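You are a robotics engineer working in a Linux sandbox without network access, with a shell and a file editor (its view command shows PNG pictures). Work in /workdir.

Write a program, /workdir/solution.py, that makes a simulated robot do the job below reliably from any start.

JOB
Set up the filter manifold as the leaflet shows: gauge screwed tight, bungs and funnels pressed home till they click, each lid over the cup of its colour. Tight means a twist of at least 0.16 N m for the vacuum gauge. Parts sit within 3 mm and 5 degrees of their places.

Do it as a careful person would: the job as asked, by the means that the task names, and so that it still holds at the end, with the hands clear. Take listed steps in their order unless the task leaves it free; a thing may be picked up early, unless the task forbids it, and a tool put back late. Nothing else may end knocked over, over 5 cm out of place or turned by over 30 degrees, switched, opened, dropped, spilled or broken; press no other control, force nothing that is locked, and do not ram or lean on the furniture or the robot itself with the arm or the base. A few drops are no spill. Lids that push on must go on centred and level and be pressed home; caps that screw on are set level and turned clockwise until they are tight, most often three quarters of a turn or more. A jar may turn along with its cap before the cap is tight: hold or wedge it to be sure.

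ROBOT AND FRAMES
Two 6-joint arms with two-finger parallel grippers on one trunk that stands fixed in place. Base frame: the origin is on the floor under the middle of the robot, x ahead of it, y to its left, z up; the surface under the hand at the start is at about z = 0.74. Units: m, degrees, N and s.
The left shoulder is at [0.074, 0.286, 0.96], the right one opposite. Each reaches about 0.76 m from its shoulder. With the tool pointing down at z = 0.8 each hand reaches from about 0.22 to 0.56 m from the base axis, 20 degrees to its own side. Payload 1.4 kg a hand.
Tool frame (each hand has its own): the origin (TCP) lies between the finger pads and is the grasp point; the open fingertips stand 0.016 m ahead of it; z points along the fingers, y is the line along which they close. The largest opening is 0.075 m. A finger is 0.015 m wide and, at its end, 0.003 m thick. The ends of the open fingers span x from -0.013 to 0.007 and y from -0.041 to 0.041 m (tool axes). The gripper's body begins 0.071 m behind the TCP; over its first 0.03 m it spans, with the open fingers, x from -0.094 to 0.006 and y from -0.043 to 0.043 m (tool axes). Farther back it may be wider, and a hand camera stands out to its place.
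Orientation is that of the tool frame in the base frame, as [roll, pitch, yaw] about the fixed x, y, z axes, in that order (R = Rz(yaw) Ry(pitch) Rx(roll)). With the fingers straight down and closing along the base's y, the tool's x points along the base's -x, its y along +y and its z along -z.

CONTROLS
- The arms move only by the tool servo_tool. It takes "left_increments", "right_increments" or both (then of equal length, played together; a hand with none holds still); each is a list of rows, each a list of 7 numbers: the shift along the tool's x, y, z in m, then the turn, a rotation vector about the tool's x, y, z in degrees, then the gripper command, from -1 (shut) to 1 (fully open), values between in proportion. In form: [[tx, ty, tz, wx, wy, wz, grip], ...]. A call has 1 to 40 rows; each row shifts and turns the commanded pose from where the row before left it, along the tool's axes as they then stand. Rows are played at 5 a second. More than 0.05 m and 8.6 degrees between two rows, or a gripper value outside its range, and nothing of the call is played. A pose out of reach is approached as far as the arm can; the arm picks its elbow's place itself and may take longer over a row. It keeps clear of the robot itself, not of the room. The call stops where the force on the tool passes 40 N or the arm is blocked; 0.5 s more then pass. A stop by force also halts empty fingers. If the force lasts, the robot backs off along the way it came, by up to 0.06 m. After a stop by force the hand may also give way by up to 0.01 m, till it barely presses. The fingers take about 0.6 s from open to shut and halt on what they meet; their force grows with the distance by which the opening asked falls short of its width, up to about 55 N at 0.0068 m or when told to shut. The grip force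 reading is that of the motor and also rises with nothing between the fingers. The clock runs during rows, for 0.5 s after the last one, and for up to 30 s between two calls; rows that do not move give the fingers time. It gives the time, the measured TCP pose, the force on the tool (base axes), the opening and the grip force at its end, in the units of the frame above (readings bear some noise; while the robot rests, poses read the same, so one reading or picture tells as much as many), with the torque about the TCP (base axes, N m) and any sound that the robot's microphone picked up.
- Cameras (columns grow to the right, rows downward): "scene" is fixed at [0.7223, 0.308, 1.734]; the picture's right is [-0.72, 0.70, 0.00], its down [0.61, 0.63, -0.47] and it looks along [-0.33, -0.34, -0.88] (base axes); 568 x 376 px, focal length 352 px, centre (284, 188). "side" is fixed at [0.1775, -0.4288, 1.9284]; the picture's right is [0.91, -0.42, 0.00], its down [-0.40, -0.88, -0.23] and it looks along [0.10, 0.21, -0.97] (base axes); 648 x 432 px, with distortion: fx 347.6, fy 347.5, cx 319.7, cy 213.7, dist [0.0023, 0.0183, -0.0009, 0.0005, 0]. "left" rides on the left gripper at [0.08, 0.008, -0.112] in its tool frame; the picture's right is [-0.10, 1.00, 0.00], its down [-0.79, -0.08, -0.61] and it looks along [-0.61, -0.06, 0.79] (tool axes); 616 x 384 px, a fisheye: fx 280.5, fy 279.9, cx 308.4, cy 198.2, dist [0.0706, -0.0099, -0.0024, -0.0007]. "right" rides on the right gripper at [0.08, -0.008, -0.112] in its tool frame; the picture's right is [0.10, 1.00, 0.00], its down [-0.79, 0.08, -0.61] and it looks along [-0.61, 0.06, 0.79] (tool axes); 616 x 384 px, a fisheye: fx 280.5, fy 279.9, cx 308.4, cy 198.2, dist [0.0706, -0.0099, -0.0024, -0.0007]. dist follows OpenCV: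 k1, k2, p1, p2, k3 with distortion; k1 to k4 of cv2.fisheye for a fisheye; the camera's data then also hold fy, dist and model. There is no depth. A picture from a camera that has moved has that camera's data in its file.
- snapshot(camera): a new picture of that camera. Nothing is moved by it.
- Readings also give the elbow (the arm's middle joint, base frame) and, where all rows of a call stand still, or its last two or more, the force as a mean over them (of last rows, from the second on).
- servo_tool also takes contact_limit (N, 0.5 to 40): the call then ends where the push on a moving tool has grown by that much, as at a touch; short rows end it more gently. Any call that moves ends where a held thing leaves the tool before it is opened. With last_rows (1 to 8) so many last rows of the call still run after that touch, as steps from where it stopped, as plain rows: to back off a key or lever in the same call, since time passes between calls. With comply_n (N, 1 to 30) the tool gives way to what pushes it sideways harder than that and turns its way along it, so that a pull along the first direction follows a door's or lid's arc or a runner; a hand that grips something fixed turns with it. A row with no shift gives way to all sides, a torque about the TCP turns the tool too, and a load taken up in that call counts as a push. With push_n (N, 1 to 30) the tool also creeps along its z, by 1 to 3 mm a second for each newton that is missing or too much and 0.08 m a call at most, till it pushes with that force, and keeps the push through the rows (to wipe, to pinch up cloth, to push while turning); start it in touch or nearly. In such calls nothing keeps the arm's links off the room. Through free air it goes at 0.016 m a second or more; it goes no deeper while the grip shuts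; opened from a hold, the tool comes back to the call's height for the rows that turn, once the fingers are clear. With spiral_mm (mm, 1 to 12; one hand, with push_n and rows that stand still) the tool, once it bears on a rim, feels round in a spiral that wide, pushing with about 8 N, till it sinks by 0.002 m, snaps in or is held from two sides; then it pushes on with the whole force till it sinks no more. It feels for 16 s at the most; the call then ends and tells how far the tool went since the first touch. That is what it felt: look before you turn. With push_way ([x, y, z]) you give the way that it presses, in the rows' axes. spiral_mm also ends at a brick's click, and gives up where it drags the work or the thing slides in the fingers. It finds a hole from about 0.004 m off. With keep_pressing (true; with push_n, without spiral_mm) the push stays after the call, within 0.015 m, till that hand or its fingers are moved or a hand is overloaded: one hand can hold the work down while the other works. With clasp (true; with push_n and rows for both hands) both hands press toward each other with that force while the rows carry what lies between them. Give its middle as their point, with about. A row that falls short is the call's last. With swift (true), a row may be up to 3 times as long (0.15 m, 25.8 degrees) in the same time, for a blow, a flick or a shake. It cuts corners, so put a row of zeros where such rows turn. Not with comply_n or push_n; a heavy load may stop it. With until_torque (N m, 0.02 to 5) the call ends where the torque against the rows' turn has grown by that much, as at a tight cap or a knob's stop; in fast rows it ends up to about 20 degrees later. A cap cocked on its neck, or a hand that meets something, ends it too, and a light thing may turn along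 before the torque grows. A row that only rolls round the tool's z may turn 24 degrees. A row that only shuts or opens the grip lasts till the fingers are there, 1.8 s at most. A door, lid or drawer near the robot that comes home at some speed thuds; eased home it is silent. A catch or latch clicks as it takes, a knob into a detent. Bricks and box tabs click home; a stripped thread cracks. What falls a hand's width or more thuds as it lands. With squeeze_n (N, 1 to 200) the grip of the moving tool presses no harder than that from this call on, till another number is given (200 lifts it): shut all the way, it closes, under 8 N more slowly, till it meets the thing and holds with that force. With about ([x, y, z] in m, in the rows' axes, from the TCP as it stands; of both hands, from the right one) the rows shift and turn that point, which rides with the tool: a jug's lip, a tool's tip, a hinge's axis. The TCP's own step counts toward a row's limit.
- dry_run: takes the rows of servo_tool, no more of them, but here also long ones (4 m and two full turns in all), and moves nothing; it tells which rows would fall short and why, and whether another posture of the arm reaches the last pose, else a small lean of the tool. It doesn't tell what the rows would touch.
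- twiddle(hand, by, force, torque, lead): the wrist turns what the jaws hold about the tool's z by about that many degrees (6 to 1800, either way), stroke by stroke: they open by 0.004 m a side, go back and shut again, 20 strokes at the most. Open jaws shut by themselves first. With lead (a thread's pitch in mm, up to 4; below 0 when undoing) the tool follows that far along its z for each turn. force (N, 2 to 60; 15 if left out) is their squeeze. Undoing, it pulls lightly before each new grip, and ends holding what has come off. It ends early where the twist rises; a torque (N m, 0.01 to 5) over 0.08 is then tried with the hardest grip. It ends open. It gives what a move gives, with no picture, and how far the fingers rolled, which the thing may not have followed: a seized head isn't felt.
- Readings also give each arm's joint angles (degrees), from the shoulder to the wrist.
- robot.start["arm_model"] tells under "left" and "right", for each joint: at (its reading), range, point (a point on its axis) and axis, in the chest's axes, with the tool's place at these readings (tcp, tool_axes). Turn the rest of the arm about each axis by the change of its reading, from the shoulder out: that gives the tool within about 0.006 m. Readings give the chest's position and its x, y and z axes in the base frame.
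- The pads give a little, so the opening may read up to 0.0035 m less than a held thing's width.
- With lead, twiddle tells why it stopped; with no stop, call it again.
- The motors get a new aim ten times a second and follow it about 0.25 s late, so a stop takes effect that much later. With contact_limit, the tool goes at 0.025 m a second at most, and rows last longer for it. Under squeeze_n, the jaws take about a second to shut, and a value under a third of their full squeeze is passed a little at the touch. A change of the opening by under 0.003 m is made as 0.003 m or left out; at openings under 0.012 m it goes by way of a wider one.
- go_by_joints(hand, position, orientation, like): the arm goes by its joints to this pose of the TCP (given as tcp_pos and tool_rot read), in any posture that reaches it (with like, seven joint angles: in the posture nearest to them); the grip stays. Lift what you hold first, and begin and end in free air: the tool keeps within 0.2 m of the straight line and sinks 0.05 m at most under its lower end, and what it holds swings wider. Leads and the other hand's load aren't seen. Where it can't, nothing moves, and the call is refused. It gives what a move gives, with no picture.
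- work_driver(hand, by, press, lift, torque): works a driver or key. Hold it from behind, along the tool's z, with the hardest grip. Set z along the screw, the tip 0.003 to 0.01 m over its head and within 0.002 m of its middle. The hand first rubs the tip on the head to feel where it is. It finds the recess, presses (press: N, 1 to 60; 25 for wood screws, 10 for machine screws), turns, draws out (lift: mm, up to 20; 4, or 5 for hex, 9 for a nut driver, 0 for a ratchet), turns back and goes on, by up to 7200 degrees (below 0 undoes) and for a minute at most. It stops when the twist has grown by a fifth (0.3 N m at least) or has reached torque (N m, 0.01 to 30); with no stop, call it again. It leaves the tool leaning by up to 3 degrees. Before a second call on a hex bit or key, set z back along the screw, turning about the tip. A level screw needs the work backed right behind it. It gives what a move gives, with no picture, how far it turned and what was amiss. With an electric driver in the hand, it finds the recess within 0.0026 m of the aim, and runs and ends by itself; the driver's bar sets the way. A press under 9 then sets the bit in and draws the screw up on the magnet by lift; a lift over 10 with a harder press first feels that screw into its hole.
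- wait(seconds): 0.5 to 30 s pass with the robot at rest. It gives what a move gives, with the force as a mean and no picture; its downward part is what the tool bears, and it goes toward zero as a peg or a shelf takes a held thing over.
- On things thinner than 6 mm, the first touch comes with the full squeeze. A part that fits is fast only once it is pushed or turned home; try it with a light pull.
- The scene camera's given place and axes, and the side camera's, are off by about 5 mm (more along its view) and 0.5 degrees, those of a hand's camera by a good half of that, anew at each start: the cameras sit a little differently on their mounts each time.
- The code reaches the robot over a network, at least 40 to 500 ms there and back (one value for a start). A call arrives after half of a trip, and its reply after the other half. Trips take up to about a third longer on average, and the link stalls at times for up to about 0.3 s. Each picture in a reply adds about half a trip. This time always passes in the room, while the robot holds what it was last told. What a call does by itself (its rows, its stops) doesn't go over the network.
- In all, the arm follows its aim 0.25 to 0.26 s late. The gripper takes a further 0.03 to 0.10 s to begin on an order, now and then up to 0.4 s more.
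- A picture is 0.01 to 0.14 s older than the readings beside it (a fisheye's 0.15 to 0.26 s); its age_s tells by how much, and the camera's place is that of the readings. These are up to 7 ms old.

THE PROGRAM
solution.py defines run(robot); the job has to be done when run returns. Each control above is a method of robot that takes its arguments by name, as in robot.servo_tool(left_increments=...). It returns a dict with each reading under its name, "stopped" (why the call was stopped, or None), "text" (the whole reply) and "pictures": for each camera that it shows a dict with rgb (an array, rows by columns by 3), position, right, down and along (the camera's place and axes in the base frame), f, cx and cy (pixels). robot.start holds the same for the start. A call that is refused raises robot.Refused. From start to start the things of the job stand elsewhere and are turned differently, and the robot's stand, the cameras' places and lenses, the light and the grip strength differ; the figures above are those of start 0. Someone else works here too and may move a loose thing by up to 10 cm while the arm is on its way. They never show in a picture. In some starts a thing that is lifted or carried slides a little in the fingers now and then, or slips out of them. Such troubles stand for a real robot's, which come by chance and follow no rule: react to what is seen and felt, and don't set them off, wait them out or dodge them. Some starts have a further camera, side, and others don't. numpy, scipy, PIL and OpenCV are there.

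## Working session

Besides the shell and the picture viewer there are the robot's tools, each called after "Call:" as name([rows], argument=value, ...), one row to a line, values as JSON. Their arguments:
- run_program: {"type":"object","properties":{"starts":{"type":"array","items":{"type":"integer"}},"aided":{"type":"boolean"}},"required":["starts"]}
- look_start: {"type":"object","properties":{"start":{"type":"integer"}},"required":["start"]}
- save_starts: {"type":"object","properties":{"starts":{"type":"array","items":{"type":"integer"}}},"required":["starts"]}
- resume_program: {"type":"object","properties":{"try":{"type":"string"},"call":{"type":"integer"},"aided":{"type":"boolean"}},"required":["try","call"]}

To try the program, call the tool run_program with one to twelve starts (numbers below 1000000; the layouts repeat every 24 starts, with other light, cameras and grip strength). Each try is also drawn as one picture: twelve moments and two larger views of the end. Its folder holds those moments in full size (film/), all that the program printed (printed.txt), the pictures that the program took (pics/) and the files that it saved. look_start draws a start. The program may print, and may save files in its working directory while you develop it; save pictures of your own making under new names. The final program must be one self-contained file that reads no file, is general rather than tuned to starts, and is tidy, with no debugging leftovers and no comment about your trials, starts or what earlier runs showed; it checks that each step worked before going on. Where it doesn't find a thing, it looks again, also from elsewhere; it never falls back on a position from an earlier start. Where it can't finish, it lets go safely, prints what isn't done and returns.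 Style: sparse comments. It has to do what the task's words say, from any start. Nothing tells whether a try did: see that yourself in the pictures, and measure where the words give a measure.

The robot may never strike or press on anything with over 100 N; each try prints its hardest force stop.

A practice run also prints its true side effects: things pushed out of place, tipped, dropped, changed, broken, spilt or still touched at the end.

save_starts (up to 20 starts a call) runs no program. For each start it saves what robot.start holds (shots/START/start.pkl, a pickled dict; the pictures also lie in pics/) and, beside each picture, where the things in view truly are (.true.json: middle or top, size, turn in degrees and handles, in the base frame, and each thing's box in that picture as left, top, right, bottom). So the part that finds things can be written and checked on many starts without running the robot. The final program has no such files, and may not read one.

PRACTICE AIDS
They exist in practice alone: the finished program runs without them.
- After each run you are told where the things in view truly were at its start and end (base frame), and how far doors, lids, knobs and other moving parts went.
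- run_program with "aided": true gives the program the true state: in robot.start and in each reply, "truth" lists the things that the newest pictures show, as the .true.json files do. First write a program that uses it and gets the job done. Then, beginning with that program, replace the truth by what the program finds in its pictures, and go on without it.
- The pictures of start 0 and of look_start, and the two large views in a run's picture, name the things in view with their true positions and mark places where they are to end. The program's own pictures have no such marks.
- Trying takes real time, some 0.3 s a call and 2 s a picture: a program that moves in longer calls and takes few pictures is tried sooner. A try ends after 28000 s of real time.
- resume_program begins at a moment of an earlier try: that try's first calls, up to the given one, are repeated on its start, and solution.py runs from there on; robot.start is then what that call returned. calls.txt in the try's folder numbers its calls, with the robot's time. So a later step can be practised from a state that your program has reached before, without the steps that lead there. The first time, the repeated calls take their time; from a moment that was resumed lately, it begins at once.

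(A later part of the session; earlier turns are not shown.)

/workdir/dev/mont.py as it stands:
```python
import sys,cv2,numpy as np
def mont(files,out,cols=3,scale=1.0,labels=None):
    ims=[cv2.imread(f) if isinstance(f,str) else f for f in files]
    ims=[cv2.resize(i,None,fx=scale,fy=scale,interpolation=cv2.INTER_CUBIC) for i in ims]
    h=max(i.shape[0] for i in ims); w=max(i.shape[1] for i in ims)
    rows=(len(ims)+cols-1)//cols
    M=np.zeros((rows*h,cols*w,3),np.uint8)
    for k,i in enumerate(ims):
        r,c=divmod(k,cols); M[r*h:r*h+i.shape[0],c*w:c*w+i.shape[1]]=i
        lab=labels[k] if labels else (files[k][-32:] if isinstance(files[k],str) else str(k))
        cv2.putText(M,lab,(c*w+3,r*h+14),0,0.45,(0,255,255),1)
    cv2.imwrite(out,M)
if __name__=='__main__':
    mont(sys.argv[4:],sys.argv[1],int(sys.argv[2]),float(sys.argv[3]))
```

```bash
cd /workdir && cat > dev/base0.py <<'E'
import time, pickle
import numpy as np
from scipy.spatial.transform import Rotation as Rot
SIDE={'left':1,'right':-1}
R0=np.array([[0,0,1.],[0,1,0],[-1,0,0]])
UP,FO,FA=0.264,np.hypot(.245,.06),np.arctan2(.06,.245)
def tool(yaw,pitch):
    return Rot.from_euler('ZY',np.stack(np.broadcast_arrays(yaw,-np.asarray(pitch)),-1),degrees=True).as_matrix()@np.diag([-1.,1,-1])
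def rpy(R): return Rot.from_matrix(R).as_euler('xyz',degrees=True).tolist()
def ik(h,p,R):
    s=SIDE[h]; p=np.asarray(p,float)
    w=p-0.1663*R[...,2]-0.044*R[...,0]-np.array([.06,.3*s,.96])
    psi=np.arctan2(w[...,1],w[...,0]); c,n=np.cos(psi),np.sin(psi)
    lat=-n[...,None]*R[...,0,:]+c[...,None]*R[...,1,:]
    zx=c*R[...,0,2]+n*R[...,1,2]
    beta=np.arcsin(np.clip(lat[...,2],-1,1)); th=np.arctan2(-R[...,2,2],zx)
    th=np.where(th<-np.pi/2,th+2*np.pi,th)
    gam=np.arctan2(lat[...,0],lat[...,1])
    r=np.hypot(w[...,0],w[...,1])-.02-.074*np.cos(th); z=w[...,2]+.074*np.sin(th)
    ce=(r*r+z*z-UP**2-FO**2)/(2*UP*FO); e=np.arccos(np.clip(ce,-1,1))
    q1=np.arctan2(r,z)-np.arctan2(FO*np.sin(e),UP+FO*np.cos(e))
    q3=e+FA; q4=th-(q1+q3-np.pi/2)
    q=np.degrees(np.stack([-s*psi,q1,0*q1,q3,q4,np.pi/2+s*beta,-s*gam],-1))
    lo=np.array([-148,-88,-99,2,-88,2,-118]);hi=np.array([173,118,99,175,88,178,118])
    mar=np.minimum(q-lo,hi-q).min(-1)
    mar=np.where(ce>1,-(ce-1)*100,np.minimum(mar,np.degrees(e)))
    return q,mar
def pose(r,h): return np.array(r[h+'_tcp_pos']),Rot.from_euler('xyz',r[h+'_tool_rot'],degrees=True).as_matrix()
def rows(p0,R0_,p1,R1,grip,step=.04,ang=8):
    rv=Rot.from_matrix(R0_.T@R1).as_rotvec()
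    n=int(max(1,np.ceil(np.linalg.norm(p1-p0)/step),np.ceil(np.degrees(np.linalg.norm(rv))/ang)))
    out=[];R=R0_
    for i in range(n):
        out.append([*(R.T@(p1-p0)/n).tolist(),*np.degrees(rv/n).tolist(),grip]);R=R@Rot.from_rotvec(rv/n).as_matrix()
    return out
class Rec:
    def __init__(s,robot): s.r=robot;s.log=[('start',{},robot.start)];s.Refused=robot.Refused;s.start=robot.start
    def __getattr__(s,n):
        def f(**k):
            t=time.time();r=getattr(s.r,n)(**k);s.log.append((n,k,r))
            print(len(s.log)-1,n,'real %.2f'%(time.time()-t),'t',r.get('time'),list(r.get('pictures',{})),r['stopped']);return r
        return f
    def save(s): pickle.dump(s.log,open('log.pkl','wb'))
E
python3 - <<'E'
import sys; sys.path.insert(0,'dev')
from base0 import *
np.set_printoptions(precision=3,suppress=True,linewidth=200)
d=pickle.load(open(f'shots/0/start.pkl','rb'))
for h in SIDE: print(ik(h,*pose(d,h)),d[h+'_joint angles'])
yaws=np.arange(-180,180,2.)
for z in (0.75,0.787,0.87):
  print('z',z)
  for ph in range(-90,91,10):
    R=tool(yaws,ph); ok=[]
    for r in np.arange(.1,.8,.005):
        q,m=ik('right',np.array([.06+r,-.3,z]),R)
        if m.max()>2: ok.append((r,yaws[m.argmax()]))
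    print('  ',ph,np.array(ok[0]) if ok else None,np.array(ok[-1]) if ok else None)
E
cat dev/base0.py > solution.py; cat >> solution.py <<'E'
def run(robot):
    rb=Rec(robot)
    try:
        h='right'
        p,R=pose(rb.start,h)
        for k in range(3):
            r=rb.servo_tool(right_increments=[[0,0,0,0,0,0,1]]); print(r['text'] if k==0 else r['right_tcp_pos'])
        for k in range(6):
            r=rb.servo_tool(right_increments=[[0,0.001,0,0,0,0,1]]); print(r['right_tcp_pos'],r['right_tool_rot'])
        for P,y,ph in [([.45,-.2,1.05],0,25),([.55,-.12,1.0],0,25),([.55,-.28,1.0],0,25),([.62,-.12,1.0],0,20),([.62,-.28,1.0],0,20),([.6,-.2,.92],0,20),
                       ([.45,-.3,.93],0,0),([.49,-.42,.87],0,0),([.49,-.27,.87],0,0),([.52,-.4,.88],0,30),([.33,-.59,.85],0,0),([.33,-.70,.85],0,0),([.45,-.64,.85],0,35),([.42,-.24,.85],0,30),([.6,-.25,.88],0,25)]:
            try:
                r=rb.go_by_joints(hand=h,position=P,orientation=rpy(tool(y,ph))); print(P,r['right_tcp_pos'],r['right_tool_rot'],r['right_ft_force'])
                r=rb.snapshot(camera=h)
            except robot.Refused as e: print('refused',e)
        print(r['text'])
    finally: rb.save()
E
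```

```text
(array([44.225, 17.283,  0.   , 83.609, 78.82 , 90.277, 43.924]), array(9.18)) [44.2, 17.3, 0.0, 83.7, 78.8, 90.2, 43.9]
(array([-39.17 ,   3.726,   0.   ,  99.95 ,  76.088,  90.452, -38.871]), array(11.912)) [-39.1, 3.7, 0.0, 99.9, 76.1, 90.5, -38.8]
z 0.75
   -90 [   0.1 -118. ] [   0.29 -120.  ]
   -80 [   0.1 -118. ] [   0.575 -112.   ]
   -70 [   0.1 -110. ] [   0.59 -114.  ]
   -60 [  0.1 -88. ] [   0.61 -118.  ]
   -50 [  0.1 -64. ] [   0.615 -120.   ]
   -40 [  0.1 -20. ] [   0.615 -122.   ]
   -30 [0.1 0. ] [   0.605 -122.   ]
   -20 [0.1 0. ] [   0.59 -122.  ]
   -10 [0.1 0. ] [   0.575 -122.   ]
   0 [0.1 0. ] [   0.555 -120.   ]
   10 [0.11 0.  ] [   0.535 -112.   ]
   20 [   0.1 -104. ] [0.575 0.   ]
   30 [  0.1 -86. ] [0.615 0.   ]
   40 [  0.1 -66. ] [0.655 0.   ]
   50 [  0.115 -50.   ] [0.69 0.  ]
   60 [  0.135 -40.   ] [0.715 0.   ]
   70 [  0.15 -30.  ] [0.735 0.   ]
   80 [ 0.165 24.   ] [0.745 0.   ]
   90 [  0.47 -64.  ] [0.745 0.   ]
z 0.787
   -90 [   0.1 -134. ] [   0.285 -120.   ]
   -80 [   0.1 -130. ] [  0.575 110.   ]
   -70 [   0.1 -108. ] [  0.6 114. ]
   -60 [  0.1 -90. ] [   0.615 -118.   ]
   -50 [  0.1 -70. ] [   0.615 -120.   ]
   -40 [  0.1 -42. ] [   0.615 -122.   ]
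   -30 [0.1 0. ] [   0.605 -122.   ]
   -20 [0.1 0. ] [   0.59 -122.  ]
   -10 [0.1 0. ] [   0.57 -120.  ]
   0 [0.1 0. ] [   0.55 -118.  ]
   10 [0.1 0. ] [  0.53 -90.  ]
   20 [   0.1 -100. ] [0.57 0.  ]
   30 [  0.1 -82. ] [0.615 0.   ]
   40 [ 0.1 64. ] [0.655 0.   ]
   50 [  0.11 -48.  ] [0.69 0.  ]
   60 [  0.135 -40.   ] [0.72 0.  ]
   70 [  0.155 -34.   ] [0.74 0.  ]
   80 [ 0.17 28.  ] [0.755 0.   ]
   90 [ 0.46 64.  ] [0.76 0.  ]
z 0.87
   -90 [   0.1 -140. ] [  0.265 124.   ]
   -80 [   0.1 -128. ] [  0.59 110.  ]
   -70 [   0.1 -118. ] [  0.605 114.   ]
   -60 [   0.1 -110. ] [   0.62 -118.  ]
   -50 [   0.1 -100. ] [   0.615 -120.   ]
   -40 [  0.1 -92. ] [   0.61 -122.  ]
   -30 [  0.1 -82. ] [   0.59 -122.  ]
   -20 [  0.1 -68. ] [   0.575 -122.   ]
   -10 [  0.1 -14. ] [   0.555 -122.   ]
   0 [0.1 0. ] [   0.53 -120.  ]
   10 [  0.1 -36. ] [  0.51 -22.  ]
   20 [  0.1 -86. ] [0.55 0.  ]
   30 [  0.1 -70. ] [0.595 0.   ]
   40 [  0.1 -52. ] [0.64 0.  ]
   50 [  0.1 -28. ] [0.68 0.  ]
   60 [  0.12 -16.  ] [0.715 0.   ]
   70 [  0.145 -24.   ] [0.745 0.   ]
   80 [  0.17 -28.  ] [0.765 0.   ]
   90 [  0.405 -60.   ] [0.77 0.  ]
```

Call:
run_program(starts=[0], aided=true)

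```text
start 0: the program ran to its end; ended at 24 s after 35 calls; force stops 0; side effects: none; picture: runs/003_start0/film.png
truly, at the start (base frame, m): vacuum manifold middle [0.49, -0.291, 0.78], turned -90.0 degrees; filter support middle [0.44, -0.663, 0.768], turned 84.0 degrees; porous disc middle [0.669, -0.508, 0.745], turned -21.0 degrees; red funnel lid middle [0.27, -0.094, 0.754], turned 87.0 degrees; filter support middle [0.3, -0.707, 0.768], turned 155.0 degrees; porous disc middle [0.622, -0.39, 0.745], turned -45.0 degrees; green funnel lid middle [0.487, 0.159, 0.754], turned -76.0 degrees; filter support middle [0.596, -0.589, 0.768], turned 72.0 degrees; porous disc middle [0.399, -0.651, 0.745], turned 163.0 degrees; blue funnel lid middle [0.334, 0.107, 0.754], turned 166.0 degrees; rubber bung middle [0.564, -0.012, 0.754], turned -9.0 degrees; filter funnel middle [0.617, -0.285, 0.768], turned 69.0 degrees; rubber bung middle [0.286, 0.2, 0.754], turned -140.0 degrees; filter funnel middle [0.73, 0.115, 0.768], turned -15.0 degrees; rubber bung middle [0.368, -0.242, 0.754], turned -176.0 degrees; filter funnel middle [0.607, -0.169, 0.768], turned -127.0 degrees
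truly, at the end (base frame, m): vacuum manifold middle [0.49, -0.291, 0.78], turned -90.0 degrees; filter support middle [0.44, -0.663, 0.768], turned 84.0 degrees; porous disc middle [0.669, -0.508, 0.745], turned -21.0 degrees; red funnel lid middle [0.27, -0.094, 0.754], turned 87.0 degrees; filter support middle [0.3, -0.707, 0.768], turned 155.0 degrees; porous disc middle [0.622, -0.39, 0.745], turned -45.0 degrees; green funnel lid middle [0.487, 0.159, 0.754], turned -76.0 degrees; filter support middle [0.596, -0.589, 0.768], turned 72.0 degrees; porous disc middle [0.399, -0.651, 0.745], turned 163.0 degrees; blue funnel lid middle [0.334, 0.107, 0.754], turned 166.0 degrees; rubber bung middle [0.564, -0.012, 0.754], turned -9.0 degrees; filter funnel middle [0.617, -0.285, 0.768], turned 69.0 degrees; rubber bung middle [0.286, 0.2, 0.754], turned -140.0 degrees; filter funnel middle [0.73, 0.115, 0.768], turned -15.0 degrees; rubber bung middle [0.368, -0.242, 0.754], turned -176.0 degrees; filter funnel middle [0.607, -0.169, 0.768], turned -127.0 degrees
 [-179.5, -0.2, 179.8]
5 servo_tool real 0.73 t 4.2 [] None
[0.2407, -0.4829, 0.9835] [-179.5, -0.2, 179.8]
6 servo_tool real 0.70 t 5.0 [] None
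[0.2409, -0.4823, 0.9831] [-179.5, -0.2, 179.9]
7 servo_tool real 0.92 t 5.9 [] None
[0.2407, -0.4816, 0.9836] [-179.5, -0.2, 179.9]
8 servo_tool real 0.71 t 6.7 [] None
[0.241, -0.481, 0.9833] [-179.5, -0.2, 179.9]
9 servo_tool real 0.72 t 7.6 [] None
[0.2407, -0.4798, 0.984] [-179.5, -0.1, 179.9]
10 go_by_joints real 1.43 t 9.0 [] None
[0.45, -0.2, 1.05] [0.4503, -0.1996, 1.0505] [179.7, 25.0, -179.7] [-4.5, -1.8, -3.4]
11 snapshot real 1.23 t None ['right'] None
refused it found no way there; nothing moved
12 go_by_joints real 1.14 t 10.4 [] None
[0.55, -0.28, 1.0] [0.5479, -0.2803, 1.0007] [-179.9, 24.6, 180.0] [-7.1, -0.1, -2.2]
13 snapshot real 1.27 t None ['right'] None
refused it found no way there; nothing moved
refused it found no way there; nothing moved
refused it found no way there; nothing moved
14 go_by_joints real 1.09 t 12.1 [] None
[0.45, -0.3, 0.93] [0.4508, -0.3008, 0.9289] [-179.9, 0.2, 179.8] [3.6, -0.6, -0.2]
15 snapshot real 1.02 t None ['right'] None
16 go_by_joints real 0.97 t 13.4 [] None
[0.49, -0.42, 0.87] [0.4893, -0.4201, 0.8712] [-179.9, -0.1, 179.9] [-8.1, 1.9, -1.3]
17 snapshot real 1.00 t None ['right'] None
18 go_by_joints real 1.12 t 14.6 [] None
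[0.49, -0.27, 0.87] [0.4901, -0.2713, 0.8684] [-180.0, 0.0, -179.8] [4.3, 0.4, 0.9]
19 snapshot real 0.98 t None ['right'] None
20 go_by_joints real 1.37 t 16.1 [] None
[0.52, -0.4, 0.88] [0.5197, -0.4002, 0.8783] [179.8, 29.6, 179.6] [4.4, -1.5, -1.0]
21 snapshot real 1.12 t None ['right'] None
22 go_by_joints real 1.07 t 17.4 [] None
[0.33, -0.59, 0.85] [0.3306, -0.5898, 0.8511] [-179.6, 0.4, 179.9] [-3.4, 3.1, -0.3]
23 snapshot real 1.00 t None ['right'] None
24 go_by_joints real 1.13 t 19.0 [] None
[0.33, -0.7, 0.85] [0.3308, -0.7013, 0.8529] [-179.5, 0.2, 179.7] [-0.3, 0.7, 1.3]
25 snapshot real 0.96 t None ['right'] None
26 go_by_joints real 1.05 t 20.5 [] None
[0.45, -0.64, 0.85] [0.4495, -0.6405, 0.8482] [-179.7, 34.8, -179.8] [4.1, -4.2, 0.1]
27 snapshot real 0.93 t None ['right'] None
28 go_by_joints real 1.24 t 22.2 [] None
[0.42, -0.24, 0.85] [0.4197, -0.2393, 0.8495] [-180.0, 29.7, -179.6] [3.8, 0.1, 0.0]
29 snapshot real 1.17 t None ['right'] None
30 go_by_joints real 1.56 t 24.1 [] None
[0.6, -0.25, 0.88] [0.6003, -0.2503, 0.8808] [-179.7, 25.2, 179.9] [-8.7, -0.7, -1.4]
31 snapshot real 0.99 t None ['right'] None
taken
```

```bash
cd /workdir && ls runs/003_start0 runs/003_start0/pics; head -30 runs/003_start0/printed.txt; head -8 runs/003_start0/calls.txt; python3 - <<'E'
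import pickle
L=pickle.load(open('runs/003_start0/log.pkl','rb'))
for i in (1,10,11): print({k:(v if k not in('pictures','truth','text') else type(v)) for k,v in L[i][2].items()})
print(L[11][2]['truth'][:3] if isinstance(L[11][2]['truth'],list) else L[11][2]['truth'].keys())
print(set(t['name'] for t in L[0][2]['truth']))
E
python3 dev/mont.py view/m1.png 3 1 runs/003_start0/pics/*right.png
```

```text
runs/003_start0:
calls.txt
film
film.png
log.pkl
pics
printed.txt
solution.py

runs/003_start0/pics:
000_left.json
000_left.png
000_right.json
000_right.png
000_scene.json
000_scene.png
000_side.json
000_side.png
012_right.json
012_right.png
016_right.json
016_right.png
021_right.json
021_right.png
023_right.json
023_right.png
025_right.json
025_right.png
028_right.json
028_right.png
030_right.json
030_right.png
032_right.json
032_right.png
034_right.json
034_right.png
037_right.json
037_right.png
039_right.json
039_right.png
1 servo_tool real 0.82 t 0.8 [] None
time: 0.8
left_tcp_pos: [0.2685, 0.0557, 0.9841]
left_tool_rot: [180.0, 0.4, 179.7]
left_ft_force: [0.2, -0.4, 0.1]
left_mean force: [-0.27, -0.02, 0.07]
left_moment: [0.04, 0.03, 0.01]
left_finger_gap: 0.075
left_grasp_force: 0.0
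left_joint angles: [44.2, 17.3, 0.0, 83.7, 78.8, 90.2, 43.9]
left_elbow: [0.1302, 0.2311, 1.212]
right_tcp_pos: [0.2404, -0.4842, 0.9836]
right_tool_rot: [-179.5, -0.1, 179.7]
right_ft_force: [-0.1, -0.1, -0.5]
right_mean force: [0.16, 0.11, -0.03]
right_moment: [0.03, -0.02, 0.0]
right_finger_gap: 0.075
right_grasp_force: 0.1
right_joint angles: [-39.2, 3.8, 0.0, 99.9, 76.1, 90.5, -38.8]
right_elbow: [0.0888, -0.3239, 1.2231]
right joints allow a turn about the tool's z of: [170.0, -80.0]
chest position: [-0.0001, 0.0002, 0.96]
chest axes: [[1.0, 0.0, 0.0], [0.0, 1.0, 0.0], [0.0, 0.0, 1.0]]
2 servo_tool real 0.78 t 1.7 [] None
[0.2404, -0.4842, 0.9836]
3 servo_tool real 0.75 t 2.5 [] None
[0.2404, -0.4842, 0.9836]
4 servo_tool real 0.82 t 3.4 [] None
[0.2408, -0.4838, 0.9836] [-179.5, -0.2, 179.8]
5 servo_tool real 0.73 t 4.2 [] None
1 0.8 s servo_tool
2 1.7 s servo_tool
3 2.5 s servo_tool
4 3.4 s servo_tool
5 4.2 s servo_tool
6 5.0 s servo_tool
7 5.9 s servo_tool
8 6.7 s servo_tool
{'stopped': None, 'text': <class 'str'>, 'time': 0.8, 'left_tcp_pos': [0.2685, 0.0557, 0.9841], 'left_tool_rot': [180.0, 0.4, 179.7], 'left_ft_force': [0.2, -0.4, 0.1], 'left_mean force': [-0.27, -0.02, 0.07], 'left_moment': [0.04, 0.03, 0.01], 'left_finger_gap': 0.075, 'left_grasp_force': 0.0, 'left_joint angles': [44.2, 17.3, 0.0, 83.7, 78.8, 90.2, 43.9], 'left_elbow': [0.1302, 0.2311, 1.212], 'right_tcp_pos': [0.2404, -0.4842, 0.9836], 'right_tool_rot': [-179.5, -0.1, 179.7], 'right_ft_force': [-0.1, -0.1, -0.5], 'right_mean force': [0.16, 0.11, -0.03], 'right_moment': [0.03, -0.02, 0.0], 'right_finger_gap': 0.075, 'right_grasp_force': 0.1, 'right_joint angles': [-39.2, 3.8, 0.0, 99.9, 76.1, 90.5, -38.8], 'right_elbow': [0.0888, -0.3239, 1.2231], "right joints allow a turn about the tool's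 z of": [170.0, -80.0], 'chest position': [-0.0001, 0.0002, 0.96], 'chest axes': [[1.0, 0.0, 0.0], [0.0, 1.0, 0.0], [0.0, 0.0, 1.0]], 'truth': <class 'list'>, 'pictures': <class 'dict'>}
{'stopped': None, 'text': <class 'str'>, 'time': 9.0, 'left_tcp_pos': [0.2685, 0.0558, 0.9841], 'left_tool_rot': [180.0, 0.4, 179.7], 'left_ft_force': [-0.2, 0.6, 0.6], 'left_moment': [0.01, 0.03, 0.02], 'left_finger_gap': 0.075, 'left_grasp_force': 0.0, 'left_joint angles': [44.2, 17.3, 0.0, 83.7, 78.8, 90.2, 43.9], 'left_elbow': [0.13, 0.2321, 1.212], 'right_tcp_pos': [0.4503, -0.1996, 1.0505], 'right_tool_rot': [179.7, 25.0, -179.7], 'right_ft_force': [-4.5, -1.8, -3.4], 'right_moment': [0.04, -0.04, 0.04], 'right_finger_gap': 0.075, 'right_grasp_force': 0.1, 'right_joint angles': [15.4, 18.2, 0.0, 68.0, 69.6, 96.0, 13.7], 'right_elbow': [0.1589, -0.2729, 1.211], 'chest position': [-0.0001, 0.0002, 0.96], 'chest axes': [[1.0, 0.0001, 0.0], [-0.0001, 1.0, 0.0], [0.0, 0.0, 1.0]], 'truth': <class 'list'>, 'pictures': <class 'dict'>}
{'stopped': None, 'text': <class 'str'>, 'taken': '', 'truth': <class 'list'>, 'pictures': <class 'dict'>}
[{'name': 'vacuum manifold', 'centre': [0.49, -0.291, 0.78], 'size': [0.363, 0.11, 0.08], 'yaw': -90.0, 'tilt': 0, 'foot_top_z': [0.74, 0.82]}, {'name': 'filter support', 'centre': [0.44, -0.663, 0.768], 'size': [0.054, 0.054, 0.056], 'yaw': 84.0, 'tilt': 0, 'foot_top_z': [0.74, 0.796]}, {'name': 'porous disc', 'centre': [0.669, -0.508, 0.745], 'size': [0.04, 0.04, 0.01], 'yaw': -21.0, 'tilt': 0, 'foot_top_z': [0.74, 0.75]}]
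{'vacuum manifold', 'filter funnel', 'porous disc', 'red funnel lid', 'rubber bung', 'green funnel lid', 'blue funnel lid', 'filter support'}
```

View /workdir/view/m1.png

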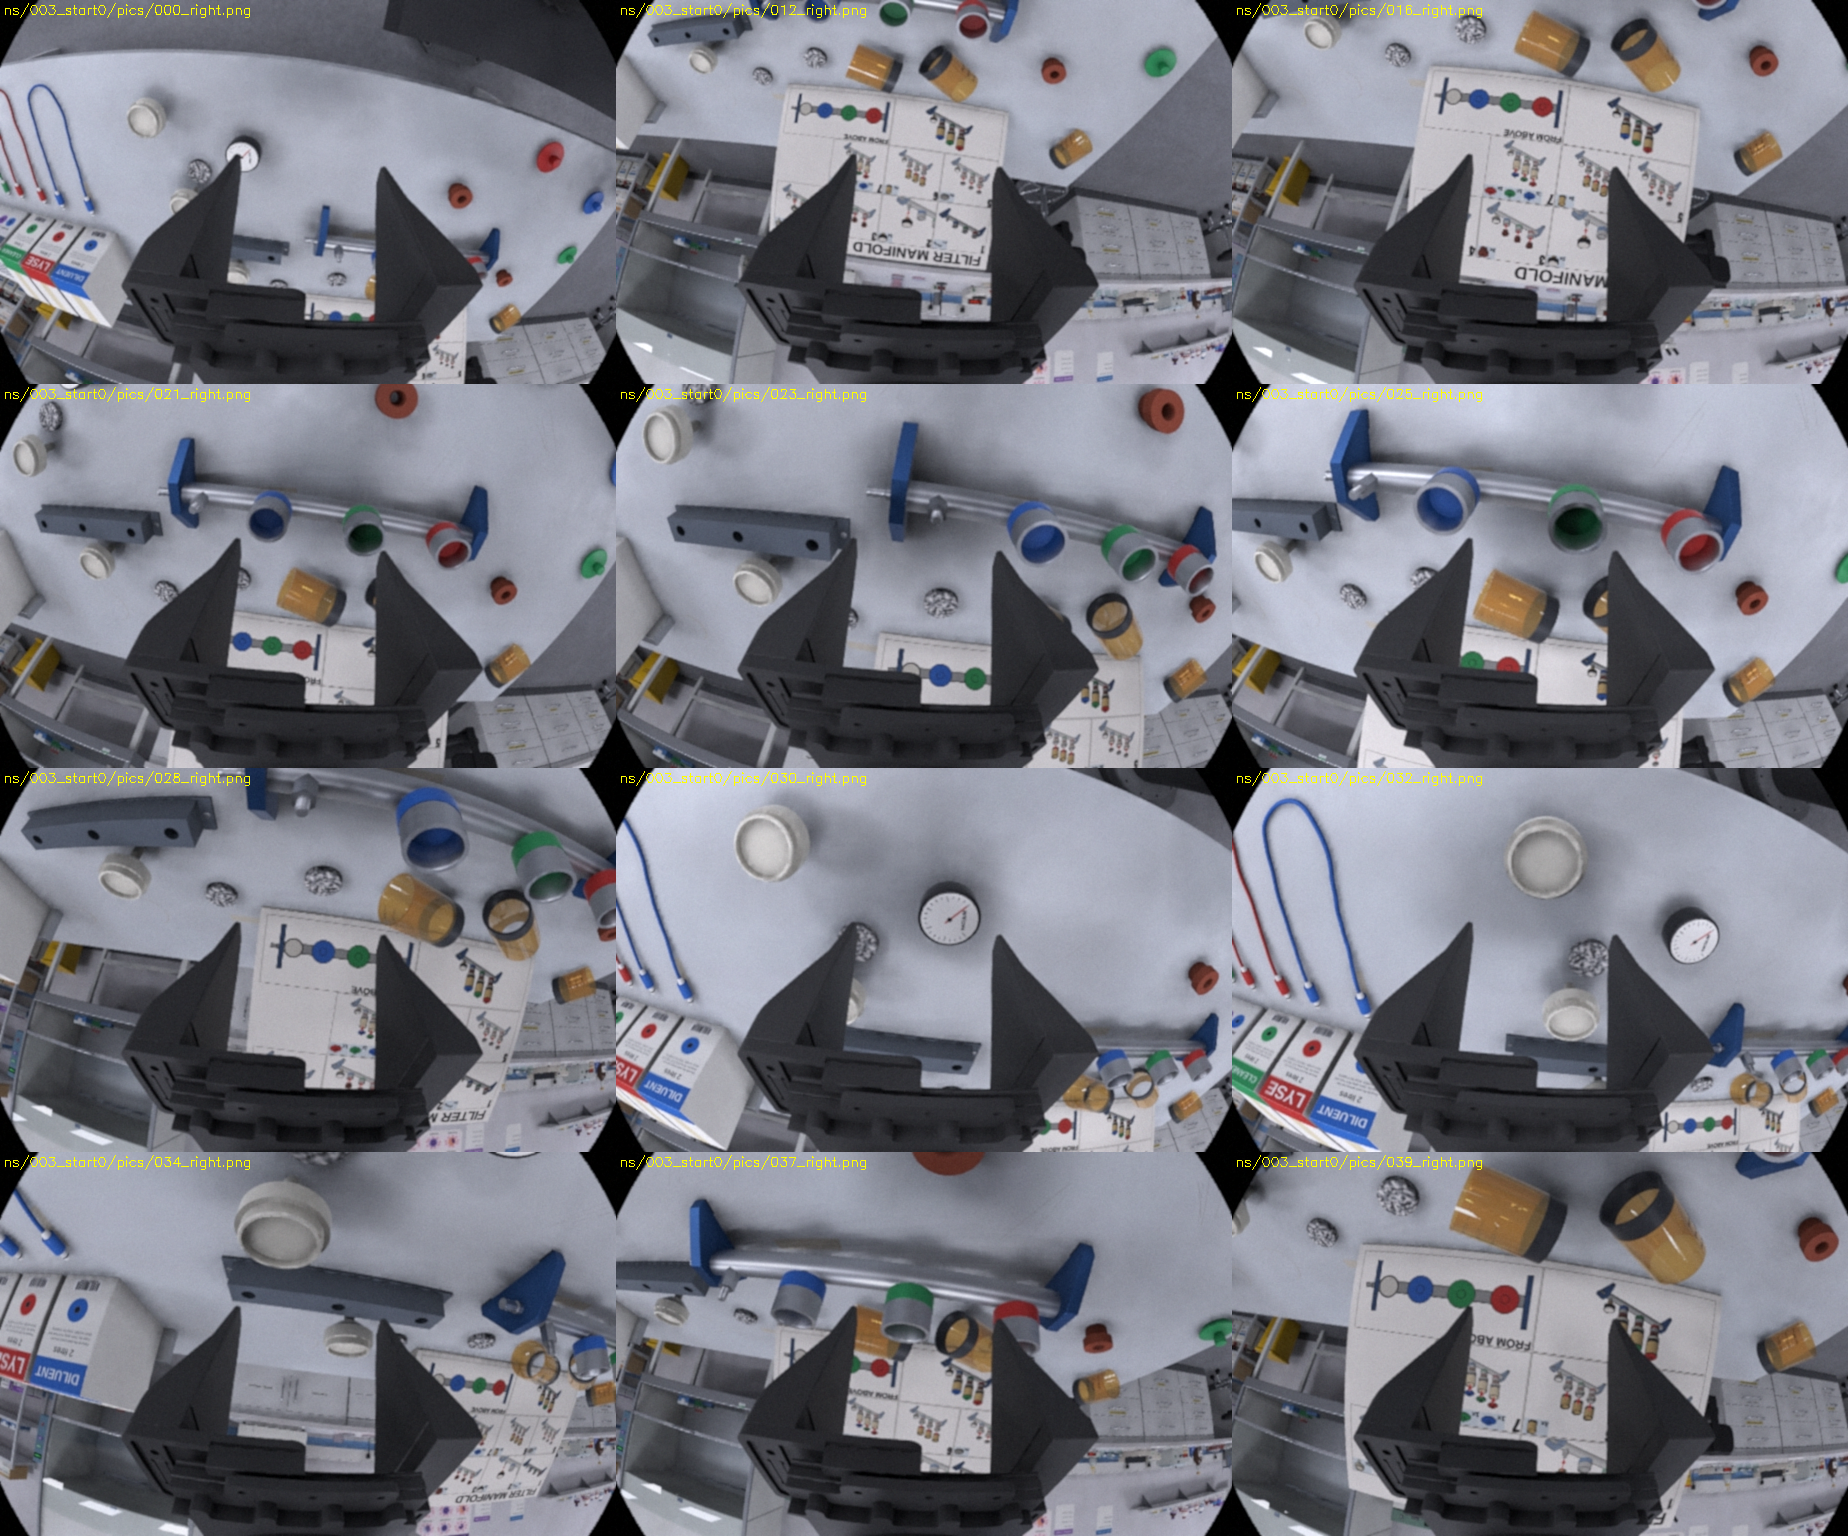

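```bash
cd /workdir && python3 - <<'E'
import cv2,sys,numpy as np
sys.path.insert(0,'dev')
from mont import mont
def crop(f,x,y,w,h,s,flip=False):
    i=cv2.imread(f)[y:y+h,x:x+w]
    if flip:i=i[::-1,::-1]
    return cv2.resize(i,None,fx=s,fy=s,interpolation=cv2.INTER_LANCZOS4)
P='runs/003_start0/pics/'
mont([crop('shots/20/pics/000_side.png',225,30,230,170,4),crop(P+'016_right.png',170,60,310,230,3,True)],'view/m1.png',2)
mont([crop(P+'028_right.png',235,0,120,100,5,True),crop(P+'028_right.png',370,10,120,100,5,True),crop(P+'034_right.png',222,20,120,100,5,True),
crop(P+'037_right.png',60,80,120,100,5,True),crop(P+'025_right.png',80,50,120,100,5,True),crop(P+'039_right.png',355,20,120,110,5,True),
crop(P+'032_right.png',400,120,120,100,5,True),crop(P+'037_right.png',450,160,60,50,10,True),crop(P+'028_right.png',85,70,80,66,7.5,True)],'view/m2.png',3)
E
```

```text
(no output)
```

View /workdir/view/m1.png

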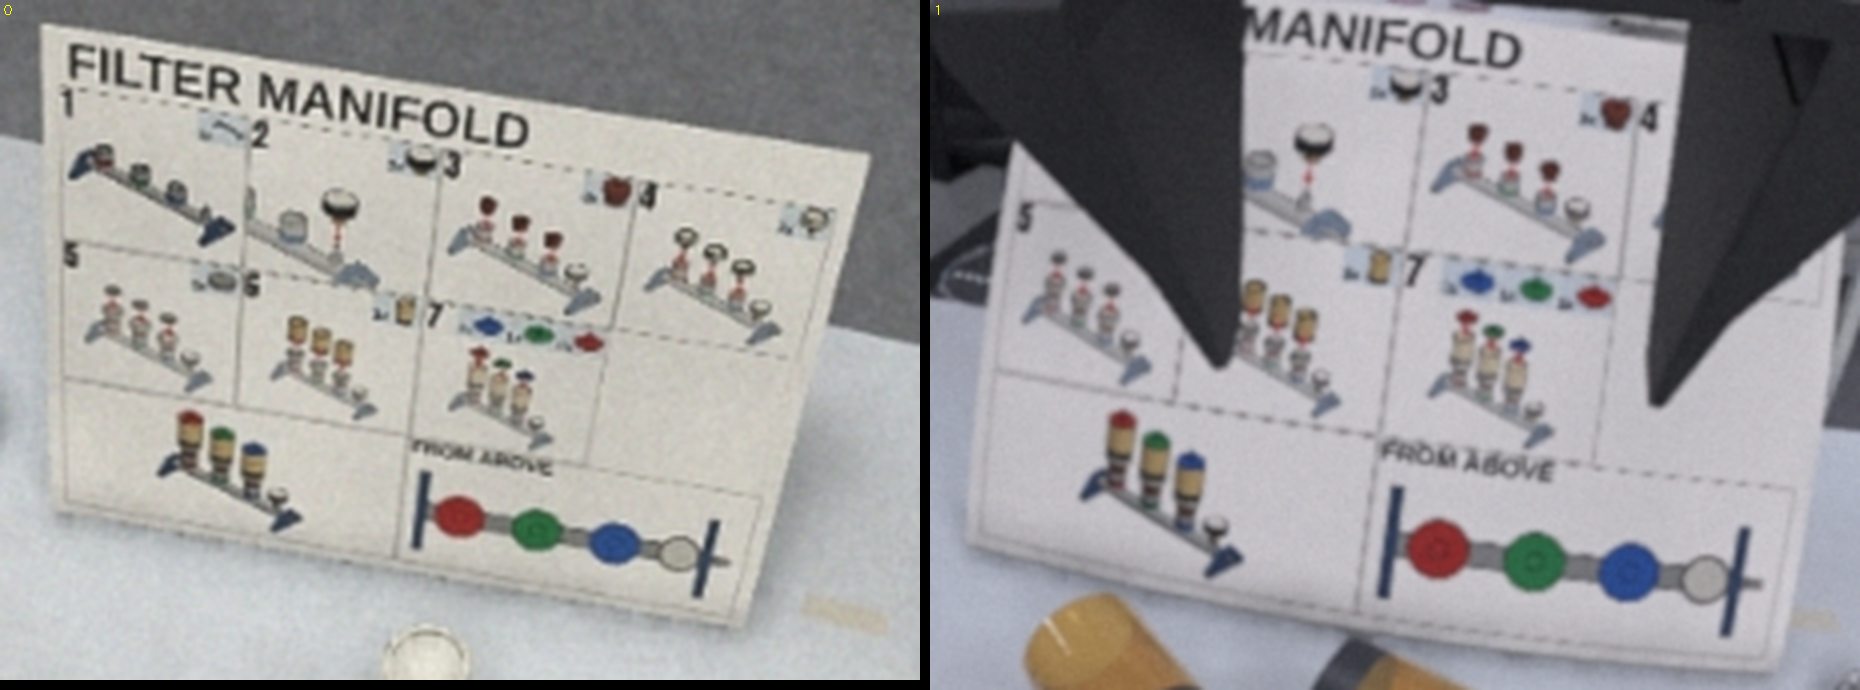

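View /workdir/view/m2.png

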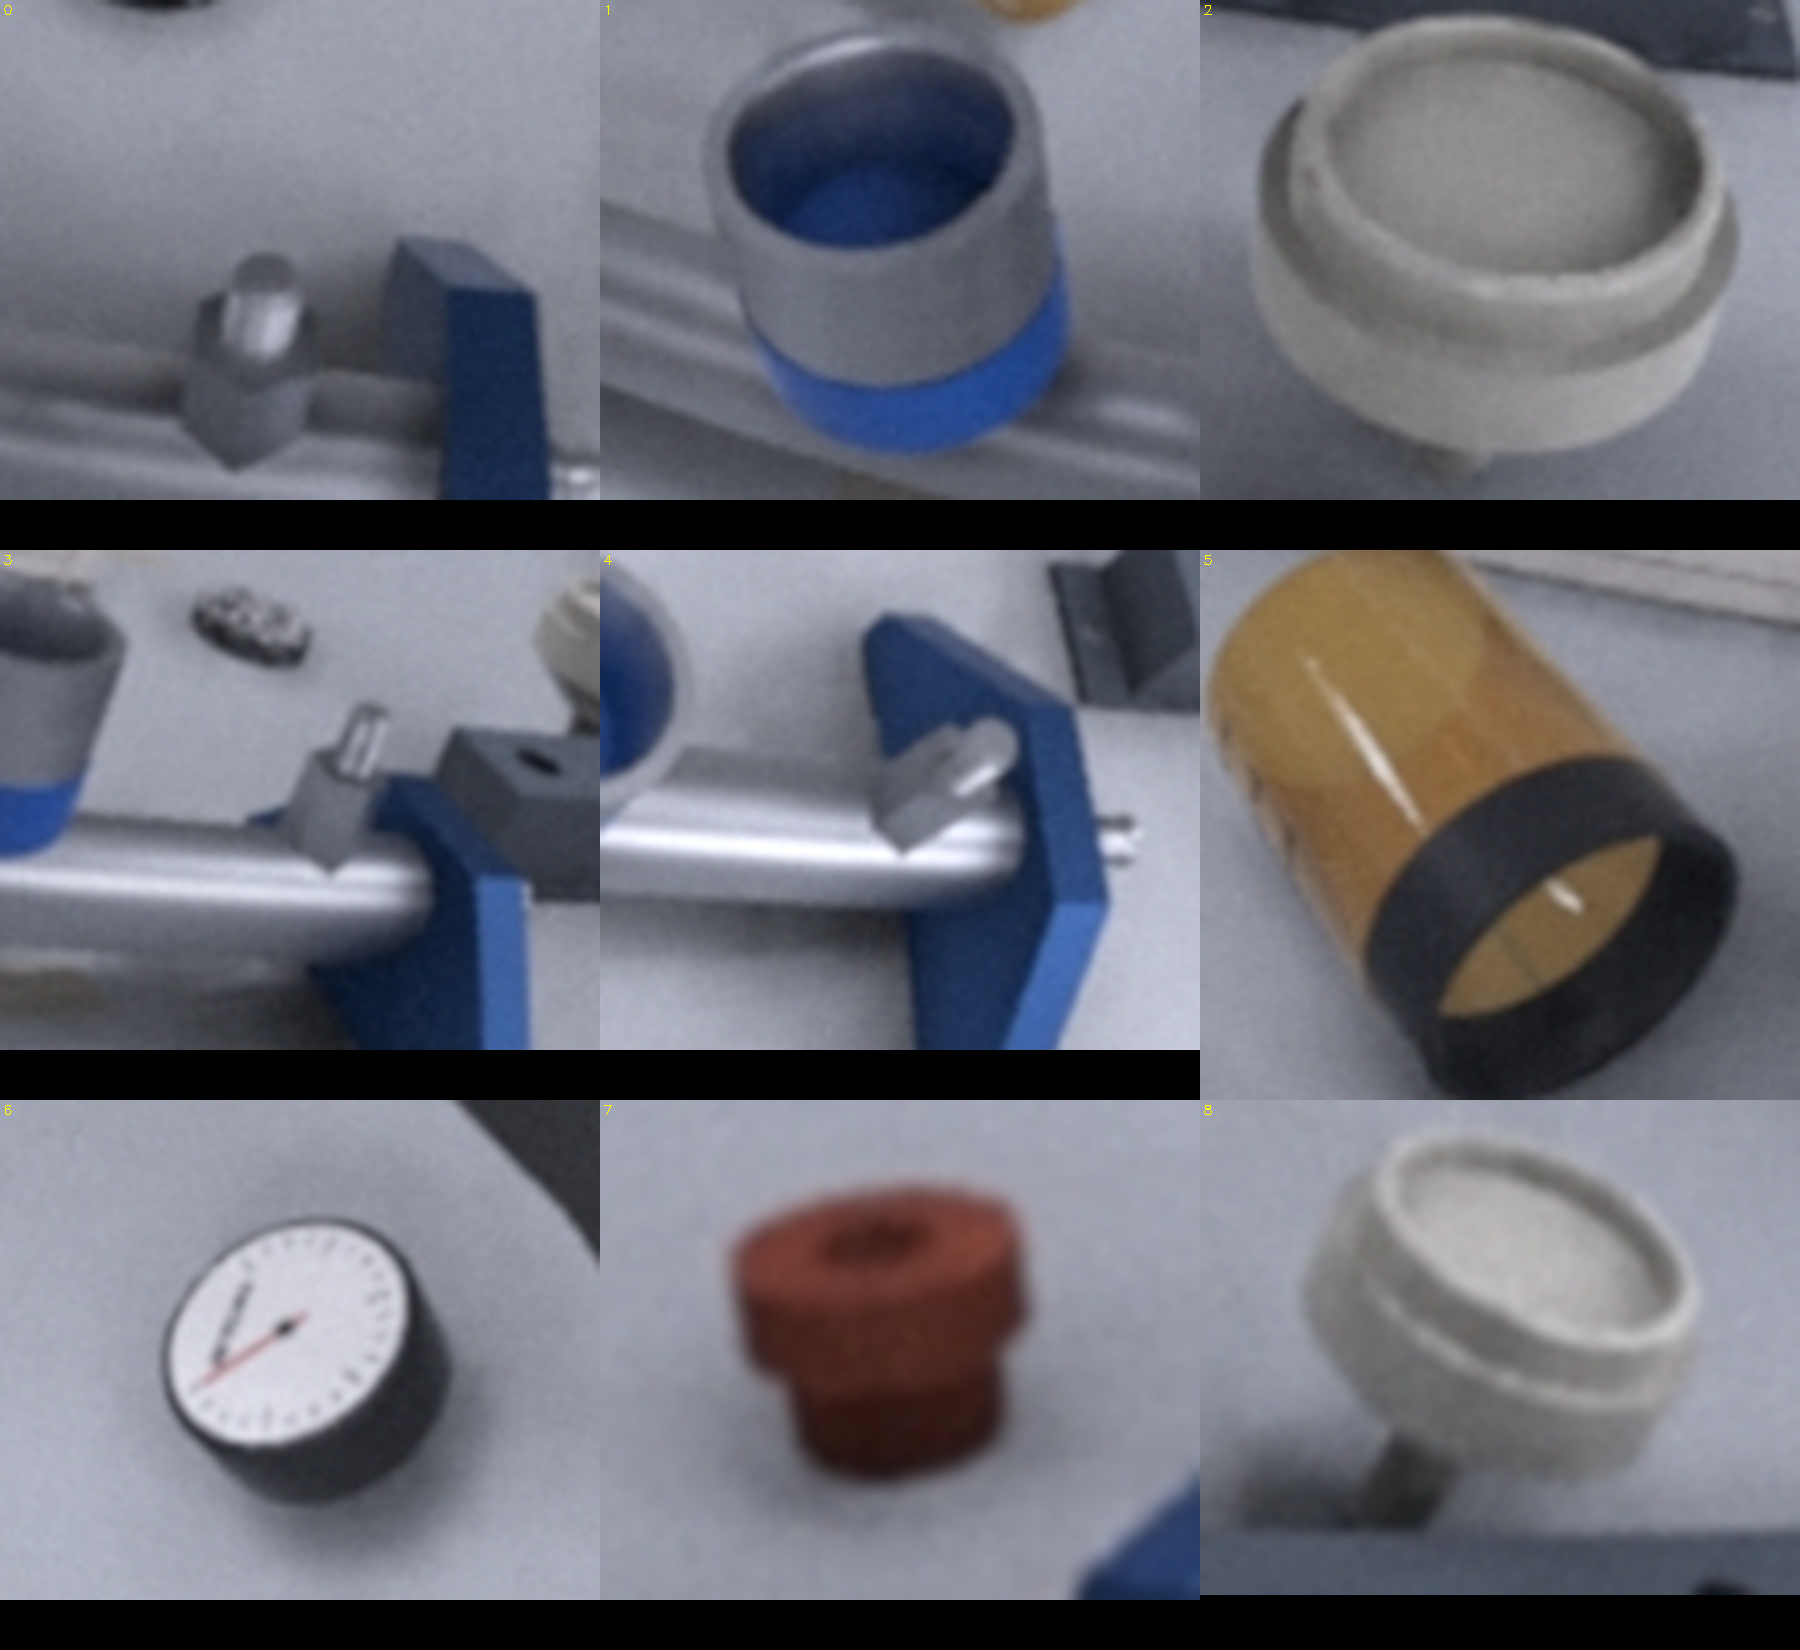

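View /workdir/runs/003_start0/film.png

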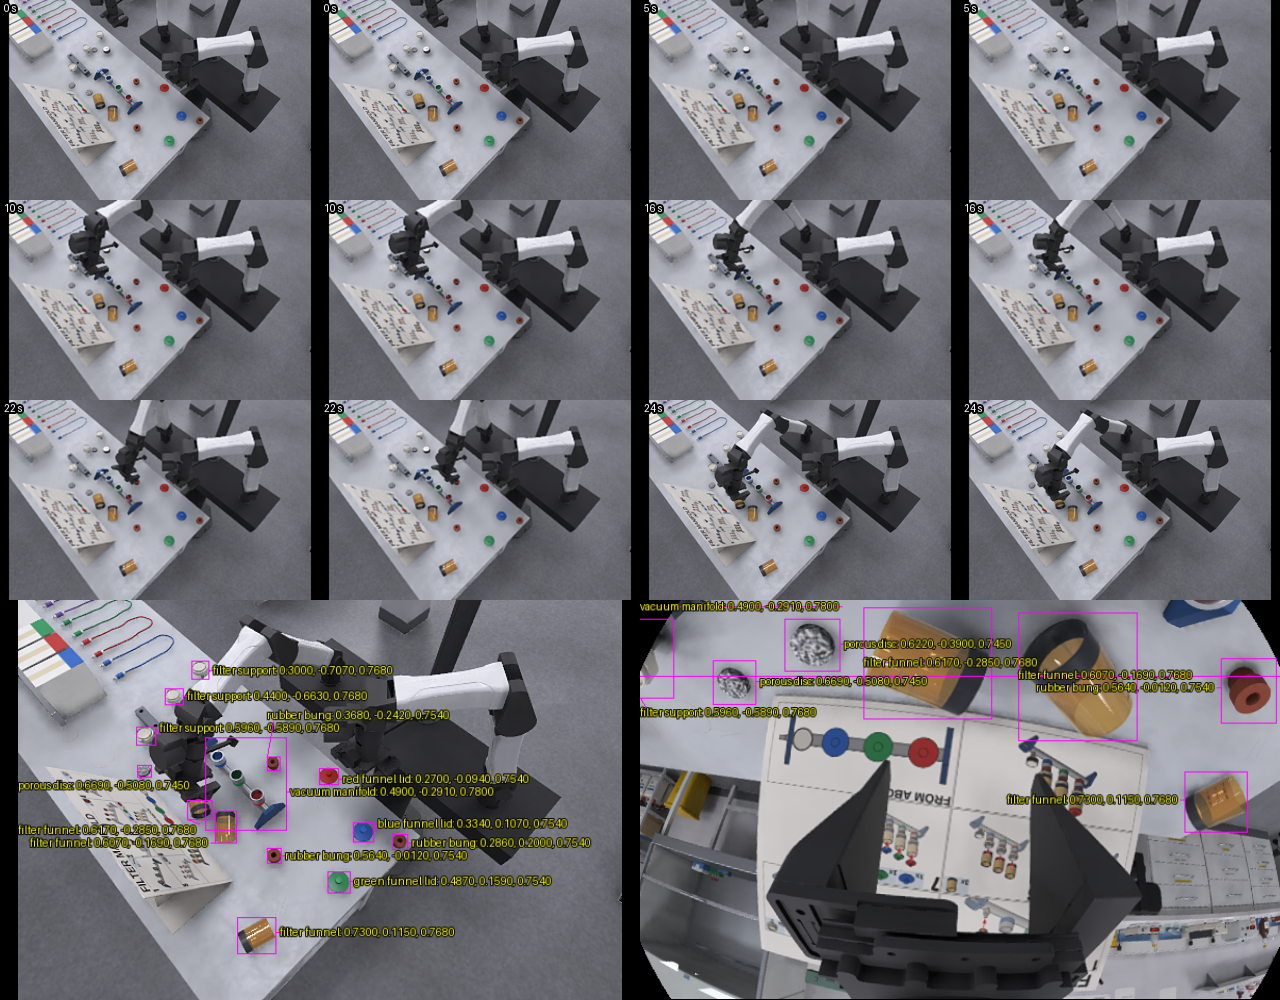

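```bash
cd /workdir && cat >> dev/base0.py <<'E'
def fk(h,q):
    s=SIDE[h]; q=np.radians(np.asarray(q,float))
    psi,q1,tf=-s*q[...,0],q[...,1],q[...,1]+q[...,3]-np.pi/2
    th=tf+q[...,4]
    r=.02+UP*np.sin(q1)+FO*np.cos(tf-FA)+.074*np.cos(th); z=.96+UP*np.cos(q1)-FO*np.sin(tf-FA)-.074*np.sin(th)
    R=(Rot.from_euler('ZYZ',np.stack([psi,th,s*(q[...,5]-np.pi/2)],-1))*Rot.from_rotvec((-s*q[...,6])[...,None]*np.array([1.,0,0]))).as_matrix()@R0
    w=np.stack([.06+r*np.cos(psi),.3*s+r*np.sin(psi),z],-1)
    return w+.1663*R[...,2]+.044*R[...,0],R
class Arm:
    def __init__(s,rb,h):
        s.rb,s.h,s.grip=rb,h,1
        s.p,s.R=pose(rb.start,h)
    def play(s,P,RR,**k):
        rows=[]
        for p,R in zip(P,RR):
            rows.append([*(s.R.T@(p-s.p)).tolist(),*np.degrees(Rot.from_matrix(s.R.T@R).as_rotvec()).tolist(),s.grip]);s.p,s.R=np.array(p),R
        for i in range(0,len(rows),40):
            r=s.rb.servo_tool(**{s.h+'_increments':rows[i:i+40]},**k)
        r['cmd']=(s.h,s.p,s.R); s.last=r
        return r
    def jmove(s,p,R,**k):
        q0,_=ik(s.h,s.p,s.R);q1,m=ik(s.h,p,R)
        assert m>0,(p,q1)
        for n in range(1,200):
            P,RR=fk(s.h,q0+np.linspace(0,1,n+1)[:,None]*(q1-q0))
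            if np.linalg.norm(np.diff(P,axis=0),axis=1).max()<.048 and np.degrees(Rot.from_matrix(RR[:-1].transpose(0,2,1)@RR[1:]).magnitude()).max()<8.4: break
        return s.play(P[1:],RR[1:],**k)
    def lmove(s,p,R=None,step=.02,**k):
        R=s.R if R is None else R; p=np.array(p,float)
        rv=Rot.from_matrix(s.R.T@R).as_rotvec()
        n=int(max(1,np.ceil(np.linalg.norm(p-s.p)/step),np.ceil(np.degrees(np.linalg.norm(rv))/8)))
        t=np.linspace(0,1,n+1)[1:,None]
        return s.play(s.p+t*(p-s.p),s.R@Rot.from_rotvec(t*rv).as_matrix(),**k)
    def sync(s,p,R):
        r=s.rb.go_by_joints(hand=s.h,position=list(map(float,p)),orientation=rpy(R)); s.p,s.R=np.array(p),R; s.last=r; return r
    def setgrip(s,g,**k):
        s.grip=g; return s.play([s.p],[s.R],**k)
    def park(s):
        return s.jmove(np.array([.25,.52*SIDE[s.h],1.0]),tool(45*SIDE[s.h],0))
    def snap(s): return s.rb.snapshot(camera=s.h)['pictures'][s.h]
E
cat dev/base0.py > solution.py; cat >> solution.py <<'E'
def run(robot):
    rb=Rec(robot); rng=np.random.default_rng(1)
    print('begin',time.time())
    t=time.process_time(); a=np.random.rand(500,500); [np.sin(a) for i in range(100)]; print('cpu',time.process_time()-t)
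    try:
        A={h:Arm(rb,h) for h in SIDE}
        for a in A.values(): a.sync(a.p+[0,0,.01],tool(0,0)); a.park()
        for h,a in A.items():
            s=SIDE[h]; n=0
            while n<45:
                az=rng.uniform(-40,45) if s<0 else rng.uniform(-60,-15); r=rng.uniform(.25,.62); z=rng.uniform(.87,1.02)
                p=np.array([.06+r*np.cos(np.radians(az)),.3*s+r*np.sin(np.radians(az)),z]); R=tool(az+rng.uniform(-100,100),rng.uniform(-45,45))
                q,m=ik(h,p,R); q0,_=ik(h,a.p,a.R)
                if m<5 or p[0]>.54 or p[1]<-.62 or np.abs(q-q0).max()>(60 if n else 110): continue
                P,RR=fk(h,q0+np.linspace(0,1,20)[:,None]*(q-q0))
                if P[:,2].min()<.865 or P[:,0].max()>.55: continue
                a.jmove(p,R); a.snap(); n+=1
                if n%15==0:
                    rb.wait(seconds=1); a.snap()
                    for d in np.eye(3):
                        for sg in (1,-1):
                            a.play([p+sg*.012*d,p+sg*.012*d,p+sg*.006*d,p],[R]*4); a.snap()
            a.lmove(a.p*[1,1,0]+[0,0,.97]) if ik(h,a.p*[1,1,0]+[0,0,.97],a.R)[1]>0 else None
            a.jmove(np.array([.3,.1 if s>0 else -.35,.86]),tool(0,-30))
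            for g in (1,.5,0,-.5,-1,1): a.setgrip(g); a.snap()
            a.park()
        for c in rb.start['pictures']: rb.snapshot(camera=c)
    finally: rb.save()
    print('end',time.time())
E
```

```text
(no output)
```

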